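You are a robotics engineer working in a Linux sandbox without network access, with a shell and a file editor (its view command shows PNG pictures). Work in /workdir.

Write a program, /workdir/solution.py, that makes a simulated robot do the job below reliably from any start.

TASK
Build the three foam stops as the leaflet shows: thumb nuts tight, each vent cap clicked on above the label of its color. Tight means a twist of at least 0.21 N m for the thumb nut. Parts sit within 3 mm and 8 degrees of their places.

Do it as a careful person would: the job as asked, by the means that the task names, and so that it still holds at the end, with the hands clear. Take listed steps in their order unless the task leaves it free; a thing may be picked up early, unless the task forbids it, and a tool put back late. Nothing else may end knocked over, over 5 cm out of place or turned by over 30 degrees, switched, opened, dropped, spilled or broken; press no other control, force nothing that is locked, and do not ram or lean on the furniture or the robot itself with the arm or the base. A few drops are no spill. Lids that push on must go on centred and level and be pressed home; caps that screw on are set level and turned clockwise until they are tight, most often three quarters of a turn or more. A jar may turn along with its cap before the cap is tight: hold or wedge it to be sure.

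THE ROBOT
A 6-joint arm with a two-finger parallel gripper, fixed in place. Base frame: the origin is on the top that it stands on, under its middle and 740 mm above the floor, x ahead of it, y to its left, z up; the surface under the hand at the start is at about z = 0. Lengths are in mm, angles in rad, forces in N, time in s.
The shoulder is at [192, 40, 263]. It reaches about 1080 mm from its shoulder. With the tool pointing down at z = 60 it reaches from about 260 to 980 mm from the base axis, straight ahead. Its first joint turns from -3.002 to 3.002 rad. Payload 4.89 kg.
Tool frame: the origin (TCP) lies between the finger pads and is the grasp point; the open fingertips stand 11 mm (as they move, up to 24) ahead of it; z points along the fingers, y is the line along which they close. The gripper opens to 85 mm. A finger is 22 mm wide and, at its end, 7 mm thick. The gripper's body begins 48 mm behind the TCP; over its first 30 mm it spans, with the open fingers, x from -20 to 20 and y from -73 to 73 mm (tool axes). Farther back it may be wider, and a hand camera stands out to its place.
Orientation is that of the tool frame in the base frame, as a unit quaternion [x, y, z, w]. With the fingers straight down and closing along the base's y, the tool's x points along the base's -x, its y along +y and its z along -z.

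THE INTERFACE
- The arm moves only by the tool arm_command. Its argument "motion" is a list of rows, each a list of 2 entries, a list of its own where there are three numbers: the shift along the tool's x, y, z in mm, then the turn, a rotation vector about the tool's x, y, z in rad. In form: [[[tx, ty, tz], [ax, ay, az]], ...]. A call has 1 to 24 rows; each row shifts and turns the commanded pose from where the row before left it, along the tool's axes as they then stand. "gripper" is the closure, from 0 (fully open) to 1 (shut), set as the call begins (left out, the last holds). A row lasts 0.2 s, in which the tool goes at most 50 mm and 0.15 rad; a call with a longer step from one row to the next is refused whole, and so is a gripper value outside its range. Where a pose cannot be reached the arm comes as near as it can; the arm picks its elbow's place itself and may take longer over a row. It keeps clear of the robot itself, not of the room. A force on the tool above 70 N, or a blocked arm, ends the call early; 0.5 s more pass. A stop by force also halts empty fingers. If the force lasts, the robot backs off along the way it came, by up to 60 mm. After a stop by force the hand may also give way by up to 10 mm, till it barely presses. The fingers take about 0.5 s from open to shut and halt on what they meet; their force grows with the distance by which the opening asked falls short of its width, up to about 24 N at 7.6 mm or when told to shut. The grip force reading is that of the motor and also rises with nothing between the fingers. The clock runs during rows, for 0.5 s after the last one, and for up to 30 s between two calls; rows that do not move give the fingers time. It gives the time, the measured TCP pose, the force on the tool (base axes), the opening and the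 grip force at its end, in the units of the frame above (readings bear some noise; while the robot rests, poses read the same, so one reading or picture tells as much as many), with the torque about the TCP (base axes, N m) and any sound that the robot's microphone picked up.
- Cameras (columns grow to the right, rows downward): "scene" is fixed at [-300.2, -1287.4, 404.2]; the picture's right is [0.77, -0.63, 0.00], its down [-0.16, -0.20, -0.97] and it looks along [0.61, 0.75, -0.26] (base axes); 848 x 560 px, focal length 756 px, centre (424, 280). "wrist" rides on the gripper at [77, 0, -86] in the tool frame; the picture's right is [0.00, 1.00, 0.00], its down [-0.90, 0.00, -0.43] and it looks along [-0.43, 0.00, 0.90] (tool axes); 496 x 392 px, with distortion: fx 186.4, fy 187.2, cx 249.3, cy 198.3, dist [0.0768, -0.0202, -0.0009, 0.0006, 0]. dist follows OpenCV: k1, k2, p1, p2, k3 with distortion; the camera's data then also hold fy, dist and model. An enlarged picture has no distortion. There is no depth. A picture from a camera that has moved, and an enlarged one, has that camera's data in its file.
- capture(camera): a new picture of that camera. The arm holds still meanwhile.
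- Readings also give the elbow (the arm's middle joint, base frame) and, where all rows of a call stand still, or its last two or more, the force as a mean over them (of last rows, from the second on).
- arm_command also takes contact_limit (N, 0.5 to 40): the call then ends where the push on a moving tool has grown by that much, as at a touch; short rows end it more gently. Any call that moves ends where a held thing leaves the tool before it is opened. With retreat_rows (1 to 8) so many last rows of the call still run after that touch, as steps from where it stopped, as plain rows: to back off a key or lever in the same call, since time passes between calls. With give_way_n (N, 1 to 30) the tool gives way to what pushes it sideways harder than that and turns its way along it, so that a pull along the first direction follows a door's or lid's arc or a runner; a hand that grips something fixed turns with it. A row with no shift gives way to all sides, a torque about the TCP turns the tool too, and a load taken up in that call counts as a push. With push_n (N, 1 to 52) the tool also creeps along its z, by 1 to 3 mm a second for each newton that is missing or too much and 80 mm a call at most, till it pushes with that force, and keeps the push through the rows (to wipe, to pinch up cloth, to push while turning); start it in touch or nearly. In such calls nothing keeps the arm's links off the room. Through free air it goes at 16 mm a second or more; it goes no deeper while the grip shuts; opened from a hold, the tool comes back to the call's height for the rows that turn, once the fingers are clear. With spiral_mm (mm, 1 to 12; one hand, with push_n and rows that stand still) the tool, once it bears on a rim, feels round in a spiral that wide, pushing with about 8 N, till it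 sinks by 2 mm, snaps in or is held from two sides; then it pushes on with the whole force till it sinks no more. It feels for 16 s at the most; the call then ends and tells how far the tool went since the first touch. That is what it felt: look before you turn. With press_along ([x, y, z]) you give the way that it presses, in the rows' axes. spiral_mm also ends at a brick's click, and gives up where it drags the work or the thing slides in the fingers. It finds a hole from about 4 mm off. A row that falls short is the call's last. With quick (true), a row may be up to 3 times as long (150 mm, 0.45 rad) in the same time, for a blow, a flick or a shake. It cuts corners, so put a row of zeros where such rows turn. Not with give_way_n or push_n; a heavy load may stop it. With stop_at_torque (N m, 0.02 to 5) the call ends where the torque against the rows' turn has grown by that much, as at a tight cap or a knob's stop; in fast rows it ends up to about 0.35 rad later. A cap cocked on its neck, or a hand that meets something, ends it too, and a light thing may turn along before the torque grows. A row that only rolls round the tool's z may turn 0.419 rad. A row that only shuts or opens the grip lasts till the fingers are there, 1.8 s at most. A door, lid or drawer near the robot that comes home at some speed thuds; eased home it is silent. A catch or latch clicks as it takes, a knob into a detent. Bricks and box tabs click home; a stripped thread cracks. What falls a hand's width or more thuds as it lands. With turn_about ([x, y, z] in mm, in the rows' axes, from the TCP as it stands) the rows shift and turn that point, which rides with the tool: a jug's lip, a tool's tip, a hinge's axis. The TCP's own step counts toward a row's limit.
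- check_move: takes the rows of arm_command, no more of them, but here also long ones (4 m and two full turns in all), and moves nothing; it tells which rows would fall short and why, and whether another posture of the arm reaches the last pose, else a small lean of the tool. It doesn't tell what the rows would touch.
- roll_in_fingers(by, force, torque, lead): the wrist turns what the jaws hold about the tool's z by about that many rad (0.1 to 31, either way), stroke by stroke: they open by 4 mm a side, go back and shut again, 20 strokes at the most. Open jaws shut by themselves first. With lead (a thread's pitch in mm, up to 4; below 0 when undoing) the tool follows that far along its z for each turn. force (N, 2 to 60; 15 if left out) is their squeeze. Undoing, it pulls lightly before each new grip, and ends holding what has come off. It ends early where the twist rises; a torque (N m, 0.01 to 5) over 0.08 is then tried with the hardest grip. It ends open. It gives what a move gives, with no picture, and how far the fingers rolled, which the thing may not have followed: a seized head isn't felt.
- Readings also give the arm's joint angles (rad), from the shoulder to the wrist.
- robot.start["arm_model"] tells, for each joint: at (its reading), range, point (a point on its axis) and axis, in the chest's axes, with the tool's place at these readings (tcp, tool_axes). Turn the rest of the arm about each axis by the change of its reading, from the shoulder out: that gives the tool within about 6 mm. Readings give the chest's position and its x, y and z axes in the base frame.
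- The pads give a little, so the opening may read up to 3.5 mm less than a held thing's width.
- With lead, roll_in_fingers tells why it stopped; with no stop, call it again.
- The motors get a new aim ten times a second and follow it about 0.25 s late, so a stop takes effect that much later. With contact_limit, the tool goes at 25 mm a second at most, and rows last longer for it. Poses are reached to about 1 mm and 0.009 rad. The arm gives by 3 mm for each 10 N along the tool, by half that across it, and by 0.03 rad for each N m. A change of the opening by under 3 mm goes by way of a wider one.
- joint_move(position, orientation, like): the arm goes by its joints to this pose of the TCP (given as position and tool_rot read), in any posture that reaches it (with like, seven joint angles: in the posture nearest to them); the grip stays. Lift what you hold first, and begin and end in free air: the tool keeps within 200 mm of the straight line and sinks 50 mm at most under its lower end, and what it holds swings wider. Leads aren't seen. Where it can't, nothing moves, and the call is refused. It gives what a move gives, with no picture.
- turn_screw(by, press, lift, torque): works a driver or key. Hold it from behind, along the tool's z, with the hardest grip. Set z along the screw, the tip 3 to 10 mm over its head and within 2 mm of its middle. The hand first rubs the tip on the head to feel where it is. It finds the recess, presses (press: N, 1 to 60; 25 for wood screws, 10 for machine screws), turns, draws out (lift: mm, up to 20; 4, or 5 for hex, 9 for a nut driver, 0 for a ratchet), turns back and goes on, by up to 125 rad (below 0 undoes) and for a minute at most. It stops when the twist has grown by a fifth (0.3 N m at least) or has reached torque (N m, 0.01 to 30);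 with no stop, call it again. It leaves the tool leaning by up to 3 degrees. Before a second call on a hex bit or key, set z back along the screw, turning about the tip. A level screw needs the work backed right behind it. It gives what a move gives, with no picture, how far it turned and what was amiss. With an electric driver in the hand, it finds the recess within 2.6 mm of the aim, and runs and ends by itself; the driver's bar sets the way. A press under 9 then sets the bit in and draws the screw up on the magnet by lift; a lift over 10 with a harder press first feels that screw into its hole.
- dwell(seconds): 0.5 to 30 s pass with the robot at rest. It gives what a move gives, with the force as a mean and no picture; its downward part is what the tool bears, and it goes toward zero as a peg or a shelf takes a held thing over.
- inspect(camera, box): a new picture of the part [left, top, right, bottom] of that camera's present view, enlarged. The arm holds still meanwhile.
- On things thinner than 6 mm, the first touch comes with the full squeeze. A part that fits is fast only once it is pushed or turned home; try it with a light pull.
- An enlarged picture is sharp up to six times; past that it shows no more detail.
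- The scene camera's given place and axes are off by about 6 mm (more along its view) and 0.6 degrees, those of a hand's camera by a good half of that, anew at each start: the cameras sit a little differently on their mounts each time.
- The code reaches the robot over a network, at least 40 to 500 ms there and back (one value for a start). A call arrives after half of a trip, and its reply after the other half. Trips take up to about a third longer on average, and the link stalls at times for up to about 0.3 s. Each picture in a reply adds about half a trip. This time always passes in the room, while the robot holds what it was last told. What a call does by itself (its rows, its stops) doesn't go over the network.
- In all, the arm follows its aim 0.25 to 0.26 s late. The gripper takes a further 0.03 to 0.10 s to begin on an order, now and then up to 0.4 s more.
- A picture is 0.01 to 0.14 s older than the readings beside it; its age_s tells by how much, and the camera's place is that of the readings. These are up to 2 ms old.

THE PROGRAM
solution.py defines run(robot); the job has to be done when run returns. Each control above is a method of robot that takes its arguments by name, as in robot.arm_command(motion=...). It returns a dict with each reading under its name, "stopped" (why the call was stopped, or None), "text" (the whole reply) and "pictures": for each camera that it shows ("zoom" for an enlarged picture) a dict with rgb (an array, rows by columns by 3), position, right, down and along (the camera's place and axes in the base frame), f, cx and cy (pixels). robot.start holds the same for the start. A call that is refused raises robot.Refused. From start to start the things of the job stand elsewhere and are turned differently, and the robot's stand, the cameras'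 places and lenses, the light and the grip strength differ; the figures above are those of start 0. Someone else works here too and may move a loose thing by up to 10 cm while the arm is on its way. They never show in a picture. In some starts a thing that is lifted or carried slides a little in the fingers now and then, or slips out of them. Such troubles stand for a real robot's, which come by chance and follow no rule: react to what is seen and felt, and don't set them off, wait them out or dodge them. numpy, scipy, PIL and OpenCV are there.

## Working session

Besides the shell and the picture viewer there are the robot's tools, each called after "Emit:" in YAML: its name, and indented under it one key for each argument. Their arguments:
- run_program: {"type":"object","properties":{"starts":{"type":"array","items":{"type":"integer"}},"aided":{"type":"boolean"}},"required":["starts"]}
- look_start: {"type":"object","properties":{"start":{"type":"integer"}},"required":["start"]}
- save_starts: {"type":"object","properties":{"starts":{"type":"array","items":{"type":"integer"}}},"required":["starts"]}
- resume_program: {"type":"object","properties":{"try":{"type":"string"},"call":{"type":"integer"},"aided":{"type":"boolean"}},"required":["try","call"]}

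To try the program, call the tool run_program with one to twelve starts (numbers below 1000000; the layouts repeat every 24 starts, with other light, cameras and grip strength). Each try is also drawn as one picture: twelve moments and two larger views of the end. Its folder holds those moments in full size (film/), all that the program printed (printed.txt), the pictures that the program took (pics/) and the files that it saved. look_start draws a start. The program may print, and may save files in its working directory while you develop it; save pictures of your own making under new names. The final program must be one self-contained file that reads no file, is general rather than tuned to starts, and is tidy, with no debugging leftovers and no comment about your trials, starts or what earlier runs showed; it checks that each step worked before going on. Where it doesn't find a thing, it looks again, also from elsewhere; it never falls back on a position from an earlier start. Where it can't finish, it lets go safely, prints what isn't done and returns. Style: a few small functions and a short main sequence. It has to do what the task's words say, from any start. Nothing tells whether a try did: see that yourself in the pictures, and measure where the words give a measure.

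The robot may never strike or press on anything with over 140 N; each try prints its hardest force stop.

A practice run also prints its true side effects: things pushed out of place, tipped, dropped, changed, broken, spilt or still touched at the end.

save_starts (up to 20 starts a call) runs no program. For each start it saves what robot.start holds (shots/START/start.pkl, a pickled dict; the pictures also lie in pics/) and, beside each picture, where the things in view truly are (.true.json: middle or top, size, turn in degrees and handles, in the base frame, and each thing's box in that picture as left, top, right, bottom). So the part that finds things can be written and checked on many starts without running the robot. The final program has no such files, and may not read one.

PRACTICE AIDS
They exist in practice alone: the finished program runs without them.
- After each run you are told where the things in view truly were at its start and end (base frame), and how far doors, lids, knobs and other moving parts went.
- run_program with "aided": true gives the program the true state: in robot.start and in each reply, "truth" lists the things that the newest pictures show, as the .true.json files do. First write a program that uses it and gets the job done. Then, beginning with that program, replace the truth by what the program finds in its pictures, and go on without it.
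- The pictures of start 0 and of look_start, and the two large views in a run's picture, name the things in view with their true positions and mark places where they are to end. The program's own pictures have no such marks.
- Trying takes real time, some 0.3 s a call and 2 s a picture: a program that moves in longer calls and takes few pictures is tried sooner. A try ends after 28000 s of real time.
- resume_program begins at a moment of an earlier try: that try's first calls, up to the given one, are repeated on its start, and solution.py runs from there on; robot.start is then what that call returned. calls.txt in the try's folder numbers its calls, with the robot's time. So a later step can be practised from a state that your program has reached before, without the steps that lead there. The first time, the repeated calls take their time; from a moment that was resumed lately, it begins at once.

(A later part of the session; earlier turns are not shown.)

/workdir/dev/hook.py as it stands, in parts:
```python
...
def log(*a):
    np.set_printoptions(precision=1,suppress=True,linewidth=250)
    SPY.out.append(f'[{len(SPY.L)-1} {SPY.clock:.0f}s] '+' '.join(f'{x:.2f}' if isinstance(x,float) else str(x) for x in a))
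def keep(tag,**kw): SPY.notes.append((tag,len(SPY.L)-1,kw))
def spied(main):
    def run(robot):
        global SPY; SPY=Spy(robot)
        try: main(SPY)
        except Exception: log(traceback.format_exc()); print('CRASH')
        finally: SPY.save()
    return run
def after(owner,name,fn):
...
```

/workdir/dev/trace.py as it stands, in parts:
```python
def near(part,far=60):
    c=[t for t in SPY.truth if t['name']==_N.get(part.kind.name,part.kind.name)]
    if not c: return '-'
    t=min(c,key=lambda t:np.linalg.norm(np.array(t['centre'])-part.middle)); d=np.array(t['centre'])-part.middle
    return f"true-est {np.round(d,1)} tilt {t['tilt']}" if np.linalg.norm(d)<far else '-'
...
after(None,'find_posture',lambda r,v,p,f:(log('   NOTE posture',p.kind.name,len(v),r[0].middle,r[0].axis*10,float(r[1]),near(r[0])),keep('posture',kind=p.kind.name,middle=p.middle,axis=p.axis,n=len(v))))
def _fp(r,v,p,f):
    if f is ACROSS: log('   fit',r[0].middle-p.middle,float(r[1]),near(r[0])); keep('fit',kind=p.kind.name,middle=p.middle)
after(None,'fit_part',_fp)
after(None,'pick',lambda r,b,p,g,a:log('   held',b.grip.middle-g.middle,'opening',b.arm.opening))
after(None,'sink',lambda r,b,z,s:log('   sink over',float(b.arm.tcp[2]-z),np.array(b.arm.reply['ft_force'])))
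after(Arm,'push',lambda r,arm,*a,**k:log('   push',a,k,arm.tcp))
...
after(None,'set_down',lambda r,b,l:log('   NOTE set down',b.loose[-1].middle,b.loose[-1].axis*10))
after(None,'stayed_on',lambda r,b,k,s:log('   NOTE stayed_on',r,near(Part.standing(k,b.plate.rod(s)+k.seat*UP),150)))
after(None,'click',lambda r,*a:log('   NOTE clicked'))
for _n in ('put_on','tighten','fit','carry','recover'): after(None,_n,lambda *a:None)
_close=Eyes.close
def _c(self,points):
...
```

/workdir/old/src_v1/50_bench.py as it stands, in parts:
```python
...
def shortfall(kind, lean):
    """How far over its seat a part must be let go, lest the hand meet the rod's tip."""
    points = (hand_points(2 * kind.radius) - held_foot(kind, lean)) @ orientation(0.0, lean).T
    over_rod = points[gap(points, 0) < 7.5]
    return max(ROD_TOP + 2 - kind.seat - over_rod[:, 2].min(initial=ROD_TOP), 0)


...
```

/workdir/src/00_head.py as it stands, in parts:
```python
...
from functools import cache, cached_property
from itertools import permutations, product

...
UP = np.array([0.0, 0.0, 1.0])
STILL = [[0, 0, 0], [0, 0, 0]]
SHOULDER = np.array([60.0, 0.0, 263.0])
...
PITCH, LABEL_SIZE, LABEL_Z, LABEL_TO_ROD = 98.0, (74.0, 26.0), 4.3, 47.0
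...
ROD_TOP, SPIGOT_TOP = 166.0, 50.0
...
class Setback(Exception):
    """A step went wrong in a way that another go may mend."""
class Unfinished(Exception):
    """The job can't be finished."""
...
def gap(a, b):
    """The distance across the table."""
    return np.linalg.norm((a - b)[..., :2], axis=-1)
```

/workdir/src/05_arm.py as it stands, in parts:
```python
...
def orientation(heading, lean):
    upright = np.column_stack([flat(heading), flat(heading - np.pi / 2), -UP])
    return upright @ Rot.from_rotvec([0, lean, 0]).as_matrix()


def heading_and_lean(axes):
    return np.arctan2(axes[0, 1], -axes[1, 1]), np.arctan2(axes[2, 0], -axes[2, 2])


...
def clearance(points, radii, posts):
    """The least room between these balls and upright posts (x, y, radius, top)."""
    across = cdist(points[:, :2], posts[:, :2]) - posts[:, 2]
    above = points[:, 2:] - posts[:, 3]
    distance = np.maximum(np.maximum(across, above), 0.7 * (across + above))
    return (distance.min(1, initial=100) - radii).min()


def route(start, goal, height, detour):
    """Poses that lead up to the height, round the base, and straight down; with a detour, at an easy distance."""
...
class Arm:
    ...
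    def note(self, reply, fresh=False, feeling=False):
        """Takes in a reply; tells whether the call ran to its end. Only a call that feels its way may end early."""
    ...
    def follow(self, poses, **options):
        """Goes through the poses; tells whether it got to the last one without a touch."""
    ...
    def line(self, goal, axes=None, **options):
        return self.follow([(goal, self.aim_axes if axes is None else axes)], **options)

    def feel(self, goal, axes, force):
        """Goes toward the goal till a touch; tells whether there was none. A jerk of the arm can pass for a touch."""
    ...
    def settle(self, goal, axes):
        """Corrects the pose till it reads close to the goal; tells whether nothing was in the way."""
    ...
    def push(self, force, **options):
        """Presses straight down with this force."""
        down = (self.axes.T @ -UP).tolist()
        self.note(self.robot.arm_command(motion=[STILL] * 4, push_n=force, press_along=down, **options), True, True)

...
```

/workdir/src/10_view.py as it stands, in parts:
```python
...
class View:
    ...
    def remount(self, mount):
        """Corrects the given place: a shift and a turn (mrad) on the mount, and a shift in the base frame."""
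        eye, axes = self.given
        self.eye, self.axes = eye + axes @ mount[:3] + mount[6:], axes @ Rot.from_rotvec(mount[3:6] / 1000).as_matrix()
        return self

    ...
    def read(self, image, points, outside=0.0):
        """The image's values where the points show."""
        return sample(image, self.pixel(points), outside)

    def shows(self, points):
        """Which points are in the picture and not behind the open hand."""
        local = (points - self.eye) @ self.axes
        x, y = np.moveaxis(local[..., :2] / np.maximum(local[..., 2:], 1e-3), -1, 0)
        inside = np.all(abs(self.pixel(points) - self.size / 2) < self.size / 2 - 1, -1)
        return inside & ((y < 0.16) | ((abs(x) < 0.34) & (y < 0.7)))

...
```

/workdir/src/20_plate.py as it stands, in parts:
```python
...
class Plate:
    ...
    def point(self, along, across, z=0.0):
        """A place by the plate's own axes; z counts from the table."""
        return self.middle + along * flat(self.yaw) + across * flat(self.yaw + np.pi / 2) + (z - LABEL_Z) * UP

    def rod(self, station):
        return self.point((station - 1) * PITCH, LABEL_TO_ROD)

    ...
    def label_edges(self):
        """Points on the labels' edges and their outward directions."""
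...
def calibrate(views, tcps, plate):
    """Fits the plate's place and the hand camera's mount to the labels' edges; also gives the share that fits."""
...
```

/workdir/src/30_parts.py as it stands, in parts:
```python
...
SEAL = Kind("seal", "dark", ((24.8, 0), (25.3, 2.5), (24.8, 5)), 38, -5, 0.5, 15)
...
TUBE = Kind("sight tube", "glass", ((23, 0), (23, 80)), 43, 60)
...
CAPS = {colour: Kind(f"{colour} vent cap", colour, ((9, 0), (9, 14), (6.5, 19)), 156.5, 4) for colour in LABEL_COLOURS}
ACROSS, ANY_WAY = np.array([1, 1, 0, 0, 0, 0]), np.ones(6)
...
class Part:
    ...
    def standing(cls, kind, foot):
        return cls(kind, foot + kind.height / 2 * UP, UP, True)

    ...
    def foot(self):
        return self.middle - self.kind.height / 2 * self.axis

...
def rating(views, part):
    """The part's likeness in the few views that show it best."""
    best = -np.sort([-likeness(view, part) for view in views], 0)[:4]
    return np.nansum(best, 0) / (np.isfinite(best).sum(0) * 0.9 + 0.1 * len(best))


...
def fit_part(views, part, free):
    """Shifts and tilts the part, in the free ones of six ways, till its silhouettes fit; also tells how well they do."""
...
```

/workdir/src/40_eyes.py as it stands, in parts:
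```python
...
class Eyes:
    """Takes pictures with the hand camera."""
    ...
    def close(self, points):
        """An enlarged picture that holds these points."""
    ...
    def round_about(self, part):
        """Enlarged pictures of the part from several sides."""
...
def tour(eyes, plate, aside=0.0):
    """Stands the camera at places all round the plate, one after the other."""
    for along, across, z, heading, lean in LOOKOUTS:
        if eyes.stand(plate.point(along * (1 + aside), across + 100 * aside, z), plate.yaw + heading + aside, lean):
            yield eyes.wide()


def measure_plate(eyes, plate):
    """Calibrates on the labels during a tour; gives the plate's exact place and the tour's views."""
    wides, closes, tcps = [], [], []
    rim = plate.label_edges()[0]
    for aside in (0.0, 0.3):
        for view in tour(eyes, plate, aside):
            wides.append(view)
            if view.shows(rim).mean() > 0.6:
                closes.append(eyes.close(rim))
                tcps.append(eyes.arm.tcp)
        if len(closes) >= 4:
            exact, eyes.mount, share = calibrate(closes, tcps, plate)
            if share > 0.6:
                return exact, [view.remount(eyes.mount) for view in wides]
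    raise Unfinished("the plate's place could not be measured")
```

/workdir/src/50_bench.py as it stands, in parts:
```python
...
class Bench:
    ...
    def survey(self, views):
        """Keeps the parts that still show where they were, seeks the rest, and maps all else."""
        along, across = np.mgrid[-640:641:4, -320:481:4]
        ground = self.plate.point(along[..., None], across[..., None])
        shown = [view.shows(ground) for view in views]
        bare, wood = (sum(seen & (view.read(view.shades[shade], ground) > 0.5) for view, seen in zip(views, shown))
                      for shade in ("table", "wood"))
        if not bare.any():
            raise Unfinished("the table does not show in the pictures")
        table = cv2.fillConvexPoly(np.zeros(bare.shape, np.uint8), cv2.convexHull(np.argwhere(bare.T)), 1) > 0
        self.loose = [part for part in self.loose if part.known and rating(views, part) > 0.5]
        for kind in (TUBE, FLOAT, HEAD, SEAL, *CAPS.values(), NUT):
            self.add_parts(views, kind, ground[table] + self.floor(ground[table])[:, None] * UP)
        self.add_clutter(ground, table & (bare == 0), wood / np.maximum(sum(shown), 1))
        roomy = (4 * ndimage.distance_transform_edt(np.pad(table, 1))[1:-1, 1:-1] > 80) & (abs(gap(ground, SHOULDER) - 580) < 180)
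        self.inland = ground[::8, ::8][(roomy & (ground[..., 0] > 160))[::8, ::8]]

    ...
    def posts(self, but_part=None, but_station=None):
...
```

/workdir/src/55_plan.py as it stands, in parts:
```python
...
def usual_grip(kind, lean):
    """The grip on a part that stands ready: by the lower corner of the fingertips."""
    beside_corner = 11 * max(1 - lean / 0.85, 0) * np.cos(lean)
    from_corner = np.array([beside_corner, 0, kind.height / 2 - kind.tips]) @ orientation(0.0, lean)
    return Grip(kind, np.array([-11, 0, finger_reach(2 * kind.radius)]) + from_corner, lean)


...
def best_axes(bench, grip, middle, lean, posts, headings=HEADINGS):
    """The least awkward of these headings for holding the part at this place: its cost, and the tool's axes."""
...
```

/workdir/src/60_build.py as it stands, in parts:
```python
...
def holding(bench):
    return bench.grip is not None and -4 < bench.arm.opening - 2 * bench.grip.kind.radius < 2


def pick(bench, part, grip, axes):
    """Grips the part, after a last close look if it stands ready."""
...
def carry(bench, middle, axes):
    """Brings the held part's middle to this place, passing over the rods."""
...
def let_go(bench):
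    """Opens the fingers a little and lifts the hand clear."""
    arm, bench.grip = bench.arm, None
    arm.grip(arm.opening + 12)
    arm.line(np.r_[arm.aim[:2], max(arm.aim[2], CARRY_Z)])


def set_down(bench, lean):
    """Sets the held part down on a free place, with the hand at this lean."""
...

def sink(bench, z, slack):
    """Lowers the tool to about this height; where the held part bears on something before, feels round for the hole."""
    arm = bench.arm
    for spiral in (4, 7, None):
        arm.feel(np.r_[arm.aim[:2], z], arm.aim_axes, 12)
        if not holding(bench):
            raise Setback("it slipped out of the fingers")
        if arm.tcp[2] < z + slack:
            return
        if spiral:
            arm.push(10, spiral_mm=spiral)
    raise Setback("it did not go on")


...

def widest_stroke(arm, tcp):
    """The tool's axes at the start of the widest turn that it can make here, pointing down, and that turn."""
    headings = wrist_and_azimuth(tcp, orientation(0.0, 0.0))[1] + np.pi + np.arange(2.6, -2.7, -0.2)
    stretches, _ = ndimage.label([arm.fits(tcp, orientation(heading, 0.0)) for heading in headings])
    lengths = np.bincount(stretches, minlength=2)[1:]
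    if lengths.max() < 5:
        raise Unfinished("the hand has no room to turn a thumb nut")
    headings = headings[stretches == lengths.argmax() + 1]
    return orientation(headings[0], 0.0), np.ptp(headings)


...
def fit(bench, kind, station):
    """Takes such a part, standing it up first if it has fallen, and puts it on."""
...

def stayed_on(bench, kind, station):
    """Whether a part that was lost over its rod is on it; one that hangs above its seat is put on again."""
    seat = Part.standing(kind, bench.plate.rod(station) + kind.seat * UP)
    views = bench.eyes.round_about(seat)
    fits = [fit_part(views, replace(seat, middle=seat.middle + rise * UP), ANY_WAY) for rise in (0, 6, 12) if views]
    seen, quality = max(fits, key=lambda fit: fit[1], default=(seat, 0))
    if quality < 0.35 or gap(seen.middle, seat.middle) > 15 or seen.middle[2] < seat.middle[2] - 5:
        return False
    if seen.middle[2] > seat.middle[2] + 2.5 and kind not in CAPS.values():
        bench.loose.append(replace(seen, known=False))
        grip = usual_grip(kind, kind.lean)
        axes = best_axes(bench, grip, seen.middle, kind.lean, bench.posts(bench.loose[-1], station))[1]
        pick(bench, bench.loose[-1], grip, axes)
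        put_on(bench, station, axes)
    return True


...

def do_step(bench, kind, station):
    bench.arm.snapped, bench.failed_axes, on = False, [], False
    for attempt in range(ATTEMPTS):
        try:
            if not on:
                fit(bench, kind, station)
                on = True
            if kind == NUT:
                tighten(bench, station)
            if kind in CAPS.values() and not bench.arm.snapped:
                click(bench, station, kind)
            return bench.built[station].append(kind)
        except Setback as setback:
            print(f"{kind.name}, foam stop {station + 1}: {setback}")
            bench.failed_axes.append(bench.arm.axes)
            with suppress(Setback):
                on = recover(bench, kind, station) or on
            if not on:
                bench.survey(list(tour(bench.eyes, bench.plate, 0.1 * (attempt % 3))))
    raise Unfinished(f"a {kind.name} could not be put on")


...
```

```bash
cd /workdir; python - <<'E'
def sub(p,a,b,n=1):
    s=open(p).read(); assert a in s,(p,a); open(p,'w').write(s.replace(a,b) if n==0 else s.replace(a,b,n))
def between(p,a,b,new):
    s=open(p).read(); i=s.index(a); j=s.index(b,i) if b else len(s); open(p,'w').write(s[:i]+new+s[j:])
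A='src/05_arm.py'
sub(A,'(distance.min(1, initial=100) - radii).min()','(distance.min(1, initial=100) - radii).min(initial=100)')
sub(A,'''"""Presses straight down with this force."""''','''"""Presses straight down with this force; tells whether nothing gave way."""''')
sub(A,'''        self.note(self.robot.arm_command(motion=[STILL] * 4''','''        return self.note(self.robot.arm_command(motion=[STILL] * 4''')
between('src/40_eyes.py','def measure_plate',None,'''def measure_plate(eyes, plate):
    """Calibrates on the labels during two tours; gives the plate's exact place and the tours' views."""
    rim, wides, closes, tcps = plate.label_edges()[0], [], [], []
    for view in chain(tour(eyes, plate), tour(eyes, plate, 0.3)):
        wides.append(view)
        if view.shows(rim).mean() > 0.6:
            closes.append(eyes.close(rim))
            tcps.append(eyes.arm.tcp)
    for across in (0, -6, 6) if len(closes) > 3 else ():
        exact, eyes.mount, share = calibrate(closes, tcps, replace(plate, middle=plate.point(0, across, LABEL_Z)))
        if share > 0.6:
            return exact, [view.remount(eyes.mount) for view in wides]
    raise Unfinished("the plate's place could not be measured")
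''')
sub('src/00_head.py','import permutations, product','import chain, permutations, product')
sub('src/50_bench.py','rating(views, part) > 0.5]','rating(views, part) > 0.35]')
D='src/60_build.py'
between(D,'def sink','def widest_stroke','''def sink(bench, goal, axes, slack):
    """Lowers the tool to about the goal; where the held part bears on something before, feels round for the hole."""
    arm = bench.arm
    for spiral in (4, 7, None):
        arm.feel(np.r_[arm.aim[:2], goal[2]], axes, 12)
        if not holding(bench):
            raise Setback("it slipped out of the fingers")
        if arm.tcp[2] < goal[2] + slack:
            return
        if spiral and arm.push(10, spiral_mm=spiral):
            arm.line(np.r_[goal[:2], arm.tcp[2] + 3], axes)
    raise Setback("it did not go all the way on")


def put_on(bench, station, axes):
    """Carries the held part to its rod, lowers it till it bears on its seat, and lets it go."""
    arm, kind = bench.arm, bench.grip.kind
    over = carry(bench, Part.standing(kind, bench.plate.rod(station) + (ROD_TOP + 6) * UP).middle, axes)
    arm.settle(over, axes)
    base, seat = over - (ROD_TOP + 6) * UP, kind.seat + max(shortfall(bench.grip), -kind.tips)
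    if kind in (SEAL, TUBE) and seat < SPIGOT_TOP:
        sink(bench, base + (SPIGOT_TOP + 5) * UP, axes, 8)
        arm.settle(base + (SPIGOT_TOP + 5) * UP, axes)
    sink(bench, base + (seat - 2) * UP, axes, 5.5)
    if kind in CAPS.values():
        arm.push(15)
    let_go(bench)


''')
between(D,'def stayed_on','def do_step','''def look_at_rod(bench, kind, station):
    """Such a part as it shows on this rod, on its seat or a little above; None if none does."""
    seat = Part.standing(kind, bench.plate.rod(station) + kind.seat * UP)
    views = bench.eyes.round_about(seat)
    fits = [fit_part(views, replace(seat, middle=seat.middle + rise * UP), ANY_WAY) for rise in (0, 6, 12) if views]
    seen, quality = max(fits, key=lambda fit: fit[1], default=(seat, 0))
    if quality > 0.35 and gap(seen.middle, seat.middle) < 15 and seen.foot[2] > kind.seat - 5:
        return replace(seen, known=False)


def put_on_again(bench, part, station):
    """Grips a part that hangs on its rod above the seat, and lowers it anew."""
    grip = usual_grip(part.kind, part.kind.lean)
    axes = best_axes(bench, grip, part.middle, grip.lean, bench.posts(but_station=station))[1]
    if axes is None:
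        raise Unfinished(f"a {part.kind.name} hangs on its rod where the hand can't get at it")
    bench.loose.append(part)
    pick(bench, part, grip, axes)
    put_on(bench, station, axes)


def recover(bench, kind, station):
    """Frees the hand after a setback; tells whether the part is on its rod all the same."""
    arm = bench.arm
    middle = arm.tcp + arm.axes @ bench.grip.middle if bench.grip else SHOULDER
    over_rod = gap(middle, bench.plate.rod(station)) < 20
    threaded = over_rod and middle[2] - kind.height / 2 < ROD_TOP - 3
    if holding(bench) and not threaded:
        with suppress(Setback):
            return set_down(bench, np.clip(bench.grip.lean, -0.7, 1.05))
        arm.line(arm.aim * [1, 1, 0], contact_limit=4)
    let_go(bench)
    seen = over_rod and look_at_rod(bench, kind, station)
    if seen and seen.middle[2] - kind.height / 2 > kind.seat + 3 and kind not in CAPS.values():
        put_on_again(bench, seen, station)
    return bool(seen) or threaded


''')
T='dev/trace.py'
sub(T,"after(None,'sink',lambda r,b,z,s:log('   sink over',float(b.arm.tcp[2]-z),np.array(b.arm.reply['ft_force'])))","after(None,'sink',lambda r,b,g,a,s:log('   sink over',float(b.arm.tcp[2]-g[2]),'in hand',near(Part(b.grip.kind,b.arm.tcp+b.arm.axes@b.grip.middle,UP))))")
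between(T,"after(None,'stayed_on'","after(None,'click'","""LASTQ=[]
def _la(r,b,k,s):
    seat=Part.standing(k,b.plate.rod(s)+k.seat*UP); q=max(LASTQ[-3:],key=lambda x:x[1])
    log('   NOTE look_at_rod',k.name,bool(r),q[0].middle-seat.middle,float(q[1]),near(seat,40)); keep('rod',kind=k.name,station=s)
after(None,'look_at_rod',_la)
""")
sub(T,"def _fp(r,v,p,f):\n","def _fp(r,v,p,f):\n    LASTQ.append(r)\n")
between(T,"_close=Eyes.close",None,'''# injected troubles: DROPS={key: {(kind name, station): (share of route, extra lean) or slide mm or 'look'}}
_put=put_on
def put_on(bench,station,axes):
    kind=bench.grip.kind
    d=DROPS.get(KEY[0],{}).pop((kind.name.split()[-1],station),None)
    if isinstance(d,tuple):
        arm=bench.arm; goal=bench.plate.rod(station)+230*UP
        poses=route((arm.aim,arm.aim_axes),(goal,axes),230,False); n=max(1,int(len(poses)*d[0]))
        arm.follow(poses[:n]); h,l=heading_and_lean(arm.aim_axes); a=orientation(h,l+d[1])
        if d[1] and arm.fits(arm.aim,a): arm.line(arm.aim,a)
        arm.grip(85); arm.grip(0); log('   NOTE injected drop',kind.name,arm.tcp); raise Setback('injected drop')
    if isinstance(d,int):
        log('   NOTE injected slide',kind.name,d); bench.grip=replace(bench.grip,middle=bench.grip.middle+d*UP@axes)
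    if d=='rod':
        arm=bench.arm; over=carry(bench,Part.standing(kind,bench.plate.rod(station)+(ROD_TOP+6)*UP).middle,axes)
        arm.line(over+[1.5,1,0]); arm.grip(85); arm.grip(0); log('   NOTE injected drop on rod',kind.name); raise Setback('injected drop')
    _put(bench,station,axes)
    if d=='look':
        look_at_rod(bench,kind,station)
        if station==0: look_at_rod(bench,kind,1)
KEY=[None]
_run=spied(run)
def run(robot):
    KEY[0]=int(robot.start['truth'][0]['centre'][0]) if 'truth' in robot.start else None
    _run(robot)
''')
E
cat > /tmp/line.py <<'E'
STRIP=5
K=('seal','float','tube','head','nut','cap')
DROPS={886:{**{(k,0):'look' for k in K},**{(k,1):'rod' for k in K}},
 866:{**{(k,0):'look' for k in K},**{(k,2):d for k,d in zip(K,(6,8,7,6,5,5))}},
 749:{('tube',0):(0.1,0.9),('tube',2):(0.2,0.8),('float',0):(0.1,0.9),('float',2):(0.5,0.0),('cap',1):(0.1,0.9)},
 438:{('tube',0):(0.1,0.9),('seal',1):(0.6,0.0),('head',0):(0.1,1.0),('nut',2):(0.1,1.0),('cap',0):(0.5,0.5)},
 321:{('tube',1):(0.1,0.9),('float',1):(0.1,0.9),('seal',0):(0.0,0.0),('head',2):(0.8,0.6),('nut',0):(0.8,0.0)},
 857:{}}
E
dev/build.sh dev/trace.py "$(cat /tmp/line.py)"
```

```text
1266 solution.py
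```

Emit:
run_program:
  starts: [4,5,3,10,0,2]
  aided: true

```text
start 4: the program ran to its end; ended at 1350 s after 521 calls; force stops 0; side effects: none; picture: runs/017_start4/film.png
truly, at the start (base frame, mm): chamber seal middle [886.0, -248.0, 18.0], turned -43.0 degrees; float middle [445.0, -398.0, 18.0], turned 138.0 degrees; sight tube middle [397.0, -345.0, 40.0], turned -56.0 degrees; chamber head middle [696.0, -184.0, 11.0], turned -89.0 degrees; chamber seal middle [937.0, -296.0, 18.0], turned -43.0 degrees; float middle [420.0, -39.0, 18.0], turned -67.0 degrees; sight tube middle [323.0, -172.0, 40.0], turned 173.0 degrees; chamber head middle [776.0, -363.0, 11.0], turned -45.0 degrees; chamber seal middle [988.0, -344.0, 18.0], turned -43.0 degrees; float middle [372.0, 62.0, 18.0], turned -60.0 degrees; sight tube middle [541.0, -108.0, 40.0], turned 145.0 degrees; chamber head middle [581.0, -574.0, 11.0], turned -113.0 degrees; thumb nut middle [521.0, -427.0, 7.0], turned 139.0 degrees; orange vent cap middle [385.0, -416.0, 10.0], turned 58.0 degrees; thumb nut middle [657.0, -118.0, 7.0], turned -110.0 degrees; green vent cap middle [615.0, -93.0, 10.0], turned 80.0 degrees
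truly, at the end (base frame, mm): chamber seal middle [570.0, -279.0, 41.0], turned 85.0 degrees; float middle [500.0, -211.0, 68.0], turned -139.0 degrees; sight tube middle [570.0, -278.0, 163.0], turned -20.0 degrees; chamber head middle [696.0, -184.0, 11.0], turned -89.0 degrees; chamber seal middle [500.0, -210.0, 41.0], turned -124.0 degrees; float middle [638.0, -348.0, 68.0], turned -82.0 degrees; sight tube middle [500.0, -210.0, 83.0], turned -171.0 degrees; chamber head middle [776.0, -363.0, 11.0], turned -45.0 degrees; chamber seal middle [638.0, -348.0, 41.0], turned 137.0 degrees; float middle [569.0, -279.0, 68.0], turned -15.0 degrees; sight tube middle [570.0, -279.0, 83.0], turned 119.0 degrees; chamber head middle [581.0, -574.0, 11.0], turned -113.0 degrees; thumb nut middle [521.0, -427.0, 7.0], turned 139.0 degrees; orange vent cap middle [385.0, -416.0, 10.0], turned 58.0 degrees; thumb nut middle [657.0, -118.0, 7.0], turned -110.0 degrees; green vent cap middle [615.0, -93.0, 10.0], turned 80.0 degrees
seal, foam stop 2: injected drop
float, foam stop 2: injected drop
sight tube, foam stop 2: injected drop
sight tube, foam stop 2: it did not go all the way on
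sight tube, foam stop 3: none was found
sight tube, foam stop 3: none was found
sight tube, foam stop 3: none was found
sight tube, foam stop 3: none was found
sight tube, foam stop 3: none was found
sight tube, foam stop 3: none was found
Stopped: a sight tube could not be put on. Not done: sight tube on foam stop 3, head on foam stop 1, head on foam stop 2, head on foam stop 3, thumb nut on foam stop 1, thumb nut on foam stop 2, thumb nut on foam stop 3, orange vent cap on foam stop 1, green vent cap on foam stop 2, red vent cap on foam stop 3.

start 5: the program ran to its end; ended at 1404 s after 710 calls; force stops 0; side effects: none; picture: runs/017_start5/film.png
truly, at the start (base frame, mm): chamber seal middle [866.0, -275.0, 18.0], turned -49.0 degrees; float middle [326.0, -310.0, 18.0], turned 96.0 degrees; sight tube middle [261.0, -159.0, 40.0], turned -67.0 degrees; chamber head middle [427.0, -292.0, 11.0], turned 113.0 degrees; chamber seal middle [912.0, -328.0, 18.0], turned -49.0 degrees; float middle [394.0, 138.0, 18.0], turned -26.0 degrees; sight tube middle [596.0, -168.0, 40.0], turned -80.0 degrees; chamber head middle [537.0, -525.0, 11.0], turned 63.0 degrees; chamber seal middle [957.0, -381.0, 18.0], turned -49.0 degrees; float middle [359.0, -96.0, 18.0], turned -123.0 degrees; sight tube middle [488.0, -71.0, 40.0], turned -126.0 degrees; chamber head middle [730.0, -286.0, 11.0], turned -162.0 degrees; thumb nut middle [687.0, -145.0, 7.0], turned 104.0 degrees; orange vent cap middle [433.0, -97.0, 10.0], turned -33.0 degrees; thumb nut middle [536.0, -426.0, 7.0], turned -7.0 degrees; green vent cap middle [648.0, -204.0, 10.0], turned 133.0 degrees
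truly, at the end (base frame, mm): chamber seal middle [501.0, -210.0, 40.0], turned 72.0 degrees; float middle [570.0, -279.0, 68.0], turned -174.0 degrees; sight tube middle [639.0, -349.0, 83.0], turned -55.0 degrees; chamber head middle [639.0, -348.0, 126.0], turned 166.0 degrees; chamber seal middle [570.0, -279.0, 40.0], turned -117.0 degrees; float middle [500.0, -209.0, 68.0], turned -4.0 degrees; sight tube middle [501.0, -210.0, 83.0], turned -95.0 degrees; chamber head middle [501.0, -210.0, 126.0], turned 78.0 degrees; chamber seal middle [639.0, -349.0, 40.0], turned 143.0 degrees; float middle [638.0, -349.0, 68.0], turned -119.0 degrees; sight tube middle [569.0, -279.0, 83.0], turned -142.0 degrees; chamber head middle [569.0, -280.0, 126.0], turned -178.0 degrees; thumb nut middle [639.0, -349.0, 143.0], turned 50.0 degrees; orange vent cap middle [500.0, -210.0, 166.0], turned -39.0 degrees; thumb nut middle [569.0, -279.0, 143.0], turned -30.0 degrees; green vent cap middle [569.0, -279.0, 166.0], turned 124.0 degrees
seal, foam stop 3: it did not go all the way on
float, foam stop 3: it did not go all the way on
sight tube, foam stop 3: it did not go all the way on
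head, foam stop 3: it did not go all the way on
red vent cap, foam stop 3: it did not go all the way on
The three foam stops are built.

start 3: the program ran to its end; ended at 1840 s after 910 calls; force stops 0; side effects: none; picture: runs/017_start3/film.png
truly, at the start (base frame, mm): chamber seal middle [749.0, -158.0, 18.0], turned -55.0 degrees; float middle [341.0, -136.0, 18.0], turned 37.0 degrees; sight tube middle [320.0, -238.0, 40.0], turned -70.0 degrees; chamber head middle [781.0, -375.0, 11.0], turned 52.0 degrees; chamber seal middle [790.0, -215.0, 18.0], turned -55.0 degrees; float middle [265.0, 169.0, 18.0], turned -158.0 degrees; sight tube middle [456.0, 300.0, 40.0], turned 48.0 degrees; chamber head middle [656.0, -122.0, 11.0], turned -86.0 degrees; chamber seal middle [830.0, -272.0, 18.0], turned -55.0 degrees; float middle [487.0, 123.0, 18.0], turned 16.0 degrees; sight tube middle [532.0, 4.0, 40.0], turned -146.0 degrees; chamber head middle [916.0, -211.0, 11.0], turned -34.0 degrees; thumb nut middle [590.0, -323.0, 7.0], turned -96.0 degrees; orange vent cap middle [423.0, 89.0, 10.0], turned -113.0 degrees; thumb nut middle [727.0, -52.0, 7.0], turned 46.0 degrees; green vent cap middle [514.0, -261.0, 10.0], turned -158.0 degrees
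truly, at the end (base frame, mm): chamber seal middle [429.0, -68.0, 40.0], turned -10.0 degrees; float middle [569.0, -207.0, 68.0], turned 74.0 degrees; sight tube middle [499.0, -137.0, 83.0], turned -40.0 degrees; chamber head middle [499.0, -137.0, 126.0], turned 51.0 degrees; chamber seal middle [498.0, -137.0, 40.0], turned 6.0 degrees; float middle [498.0, -138.0, 68.0], turned -144.0 degrees; sight tube middle [569.0, -207.0, 83.0], turned -19.0 degrees; chamber head middle [569.0, -207.0, 126.0], turned -100.0 degrees; chamber seal middle [567.0, -207.0, 40.0], turned -8.0 degrees; float middle [430.0, -68.0, 68.0], turned 44.0 degrees; sight tube middle [429.0, -68.0, 83.0], turned -160.0 degrees; chamber head middle [430.0, -68.0, 126.0], turned -43.0 degrees; thumb nut middle [429.0, -68.0, 143.0], turned -121.0 degrees; orange vent cap middle [429.0, -68.0, 166.0], turned -136.0 degrees; thumb nut middle [499.0, -138.0, 143.0], turned -49.0 degrees; green vent cap middle [499.0, -138.0, 166.0], turned 152.0 degrees
float, foam stop 1: injected drop
float, foam stop 3: the fingers missed it
float, foam stop 3: injected drop
sight tube, foam stop 1: injected drop
sight tube, foam stop 3: injected drop
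green vent cap, foam stop 2: injected drop
The three foam stops are built.

start 10: the program ran to its end; ended at 1768 s after 662 calls; force stops 0; side effects: fs head1 on the floor; picture: runs/017_start10/film.png
truly, at the start (base frame, mm): chamber seal middle [438.0, -152.0, 18.0], turned -141.0 degrees; float middle [771.0, 232.0, 18.0], turned 177.0 degrees; sight tube middle [791.0, 473.0, 40.0], turned 90.0 degrees; chamber head middle [241.0, -27.0, 11.0], turned 24.0 degrees; chamber seal middle [383.0, -197.0, 18.0], turned -141.0 degrees; float middle [745.0, 352.0, 18.0], turned -116.0 degrees; sight tube middle [659.0, 423.0, 40.0], turned 8.0 degrees; chamber head middle [268.0, 204.0, 11.0], turned 85.0 degrees; chamber seal middle [329.0, -241.0, 18.0], turned -141.0 degrees; float middle [866.0, 276.0, 18.0], turned 38.0 degrees; sight tube middle [680.0, 171.0, 40.0], turned 86.0 degrees; chamber head middle [200.0, -163.0, 11.0], turned -101.0 degrees; thumb nut middle [612.0, 109.0, 7.0], turned 135.0 degrees; orange vent cap middle [707.0, 105.0, 10.0], turned 34.0 degrees; thumb nut middle [351.0, -13.0, 7.0], turned 8.0 degrees; green vent cap middle [591.0, 316.0, 10.0], turned 173.0 degrees
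truly, at the end (base frame, mm): chamber seal middle [499.0, 138.0, 41.0], turned -86.0 degrees; float middle [568.0, 208.0, 68.0], turned 178.0 degrees; sight tube middle [498.0, 137.0, 83.0], turned 67.0 degrees; chamber head middle [498.0, 138.0, 126.0], turned 62.0 degrees; chamber seal middle [429.0, 69.0, 41.0], turned -66.0 degrees; float middle [499.0, 138.0, 68.0], turned -130.0 degrees; sight tube middle [429.0, 69.0, 83.0], turned -5.0 degrees; chamber head middle [-388.0, 142.0, -729.0], turned -65.0 degrees; chamber seal middle [568.0, 207.0, 41.0], turned -28.0 degrees; float middle [428.0, 69.0, 68.0], turned 75.0 degrees; sight tube middle [567.0, 208.0, 83.0], turned 94.0 degrees; chamber head middle [568.0, 208.0, 126.0], turned -56.0 degrees; thumb nut middle [612.0, 109.0, 7.0], turned 135.0 degrees; orange vent cap middle [707.0, 105.0, 10.0], turned 34.0 degrees; thumb nut middle [351.0, -13.0, 7.0], turned 8.0 degrees; green vent cap middle [591.0, 316.0, 10.0], turned 173.0 degrees
seal, foam stop 2: injected drop
sight tube, foam stop 1: injected drop
sight tube, foam stop 3: the fingers met something beside it
head, foam stop 1: injected drop
head, foam stop 3: none was found
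head, foam stop 3: none was found
head, foam stop 3: none was found
head, foam stop 3: none was found
head, foam stop 3: none was found
head, foam stop 3: none was found
Stopped: a head could not be put on. Not done: head on foam stop 3, thumb nut on foam stop 1, thumb nut on foam stop 2, thumb nut on foam stop 3, orange vent cap on foam stop 1, green vent cap on foam stop 2, red vent cap on foam stop 3.

start 0: the program ran to its end; ended at 1451 s after 627 calls; force stops 0; side effects: fs head0 on the floor; picture: runs/017_start0/film.png
truly, at the start (base frame, mm): chamber seal middle [321.0, -804.0, 18.0], turned -92.0 degrees; float middle [352.0, -558.0, 18.0], turned -156.0 degrees; sight tube middle [71.0, -526.0, 40.0], turned 137.0 degrees; chamber head middle [37.0, -684.0, 11.0], turned -155.0 degrees; chamber seal middle [319.0, -874.0, 18.0], turned -92.0 degrees; float middle [340.0, -421.0, 18.0], turned -112.0 degrees; sight tube middle [152.0, -265.0, 40.0], turned -145.0 degrees; chamber head middle [181.0, -818.0, 11.0], turned 111.0 degrees; chamber seal middle [317.0, -944.0, 18.0], turned -92.0 degrees; float middle [253.0, -91.0, 18.0], turned 5.0 degrees; sight tube middle [458.0, -177.0, 40.0], turned -85.0 degrees; chamber head middle [276.0, -694.0, 11.0], turned -177.0 degrees; thumb nut middle [351.0, -713.0, 7.0], turned -94.0 degrees; orange vent cap middle [230.0, -293.0, 10.0], turned 151.0 degrees; thumb nut middle [125.0, -611.0, 7.0], turned -95.0 degrees; green vent cap middle [437.0, -476.0, 10.0], turned 66.0 degrees
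truly, at the end (base frame, mm): chamber seal middle [205.0, -501.0, 41.0], turned 34.0 degrees; float middle [206.0, -402.0, 68.0], turned -97.0 degrees; sight tube middle [205.0, -402.0, 83.0], turned 152.0 degrees; chamber seal middle [205.0, -402.0, 41.0], turned -174.0 degrees; float middle [205.0, -499.0, 68.0], turned -108.0 degrees; sight tube middle [205.0, -599.0, 83.0], turned -138.0 degrees; chamber head middle [206.0, -500.0, 126.0], turned 111.0 degrees; chamber seal middle [205.0, -598.0, 41.0], turned 41.0 degrees; float middle [206.0, -598.0, 68.0], turned -19.0 degrees; sight tube middle [205.0, -501.0, 83.0], turned 86.0 degrees; chamber head middle [205.0, -403.0, 126.0], turned 175.0 degrees; thumb nut middle [351.0, -713.0, 7.0], turned -94.0 degrees; orange vent cap middle [230.0, -293.0, 10.0], turned 151.0 degrees; thumb nut middle [90.0, -637.0, 7.0], turned -13.0 degrees; green vent cap middle [437.0, -476.0, 10.0], turned 66.0 degrees; thumb nut middle [496.0, -855.0, 7.0], turned 91.0 degrees
seal, foam stop 1: injected drop
float, foam stop 2: injected drop
sight tube, foam stop 2: injected drop
head, foam stop 3: injected drop
head, foam stop 3: none was found
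head, foam stop 3: none was found
head, foam stop 3: none was found
head, foam stop 3: none was found
head, foam stop 3: none was found
Stopped: a head could not be put on. Not done: head on foam stop 3, thumb nut on foam stop 1, thumb nut on foam stop 2, thumb nut on foam stop 3, orange vent cap on foam stop 1, green vent cap on foam stop 2, red vent cap on foam stop 3.

start 2: the program ran to its end; ended at 1158 s after 627 calls; force stops 0; side effects: none; picture: runs/017_start2/film.png
truly, at the start (base frame, mm): chamber seal middle [857.0, -205.0, 18.0], turned -46.0 degrees; float middle [389.0, 184.0, 18.0], turned -179.0 degrees; sight tube middle [702.0, -105.0, 40.0], turned 39.0 degrees; chamber head middle [718.0, -200.0, 11.0], turned 79.0 degrees; chamber seal middle [906.0, -255.0, 18.0], turned -46.0 degrees; float middle [339.0, -259.0, 18.0], turned -34.0 degrees; sight tube middle [433.0, 123.0, 40.0], turned -41.0 degrees; chamber head middle [831.0, -503.0, 11.0], turned 2.0 degrees; chamber seal middle [954.0, -306.0, 18.0], turned -46.0 degrees; float middle [390.0, -18.0, 18.0], turned -111.0 degrees; sight tube middle [277.0, -218.0, 40.0], turned 44.0 degrees; chamber head middle [777.0, -332.0, 11.0], turned 78.0 degrees; thumb nut middle [572.0, -428.0, 7.0], turned 63.0 degrees; orange vent cap middle [442.0, -309.0, 10.0], turned -140.0 degrees; thumb nut middle [1035.0, -339.0, 7.0], turned 143.0 degrees; green vent cap middle [633.0, -69.0, 10.0], turned 150.0 degrees
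truly, at the end (base frame, mm): chamber seal middle [500.0, -139.0, 40.0], turned 58.0 degrees; float middle [639.0, -278.0, 68.0], turned 83.0 degrees; sight tube middle [500.0, -139.0, 83.0], turned 24.0 degrees; chamber head middle [500.0, -139.0, 126.0], turned 71.0 degrees; chamber seal middle [569.0, -209.0, 40.0], turned -113.0 degrees; float middle [569.0, -208.0, 68.0], turned 49.0 degrees; sight tube middle [569.0, -208.0, 83.0], turned -78.0 degrees; chamber head middle [639.0, -278.0, 126.0], turned 152.0 degrees; chamber seal middle [639.0, -278.0, 40.0], turned 174.0 degrees; float middle [499.0, -139.0, 68.0], turned -58.0 degrees; sight tube middle [638.0, -278.0, 83.0], turned 75.0 degrees; chamber head middle [570.0, -208.0, 126.0], turned 78.0 degrees; thumb nut middle [639.0, -278.0, 143.0], turned 127.0 degrees; orange vent cap middle [500.0, -139.0, 166.0], turned -125.0 degrees; thumb nut middle [569.0, -209.0, 143.0], turned -112.0 degrees; green vent cap middle [569.0, -209.0, 166.0], turned 133.0 degrees
thumb nut, foam stop 1: stopped in row 16: the held thing left the tool
thumb nut, foam stop 1: the fingers missed it
The three foam stops are built.
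```

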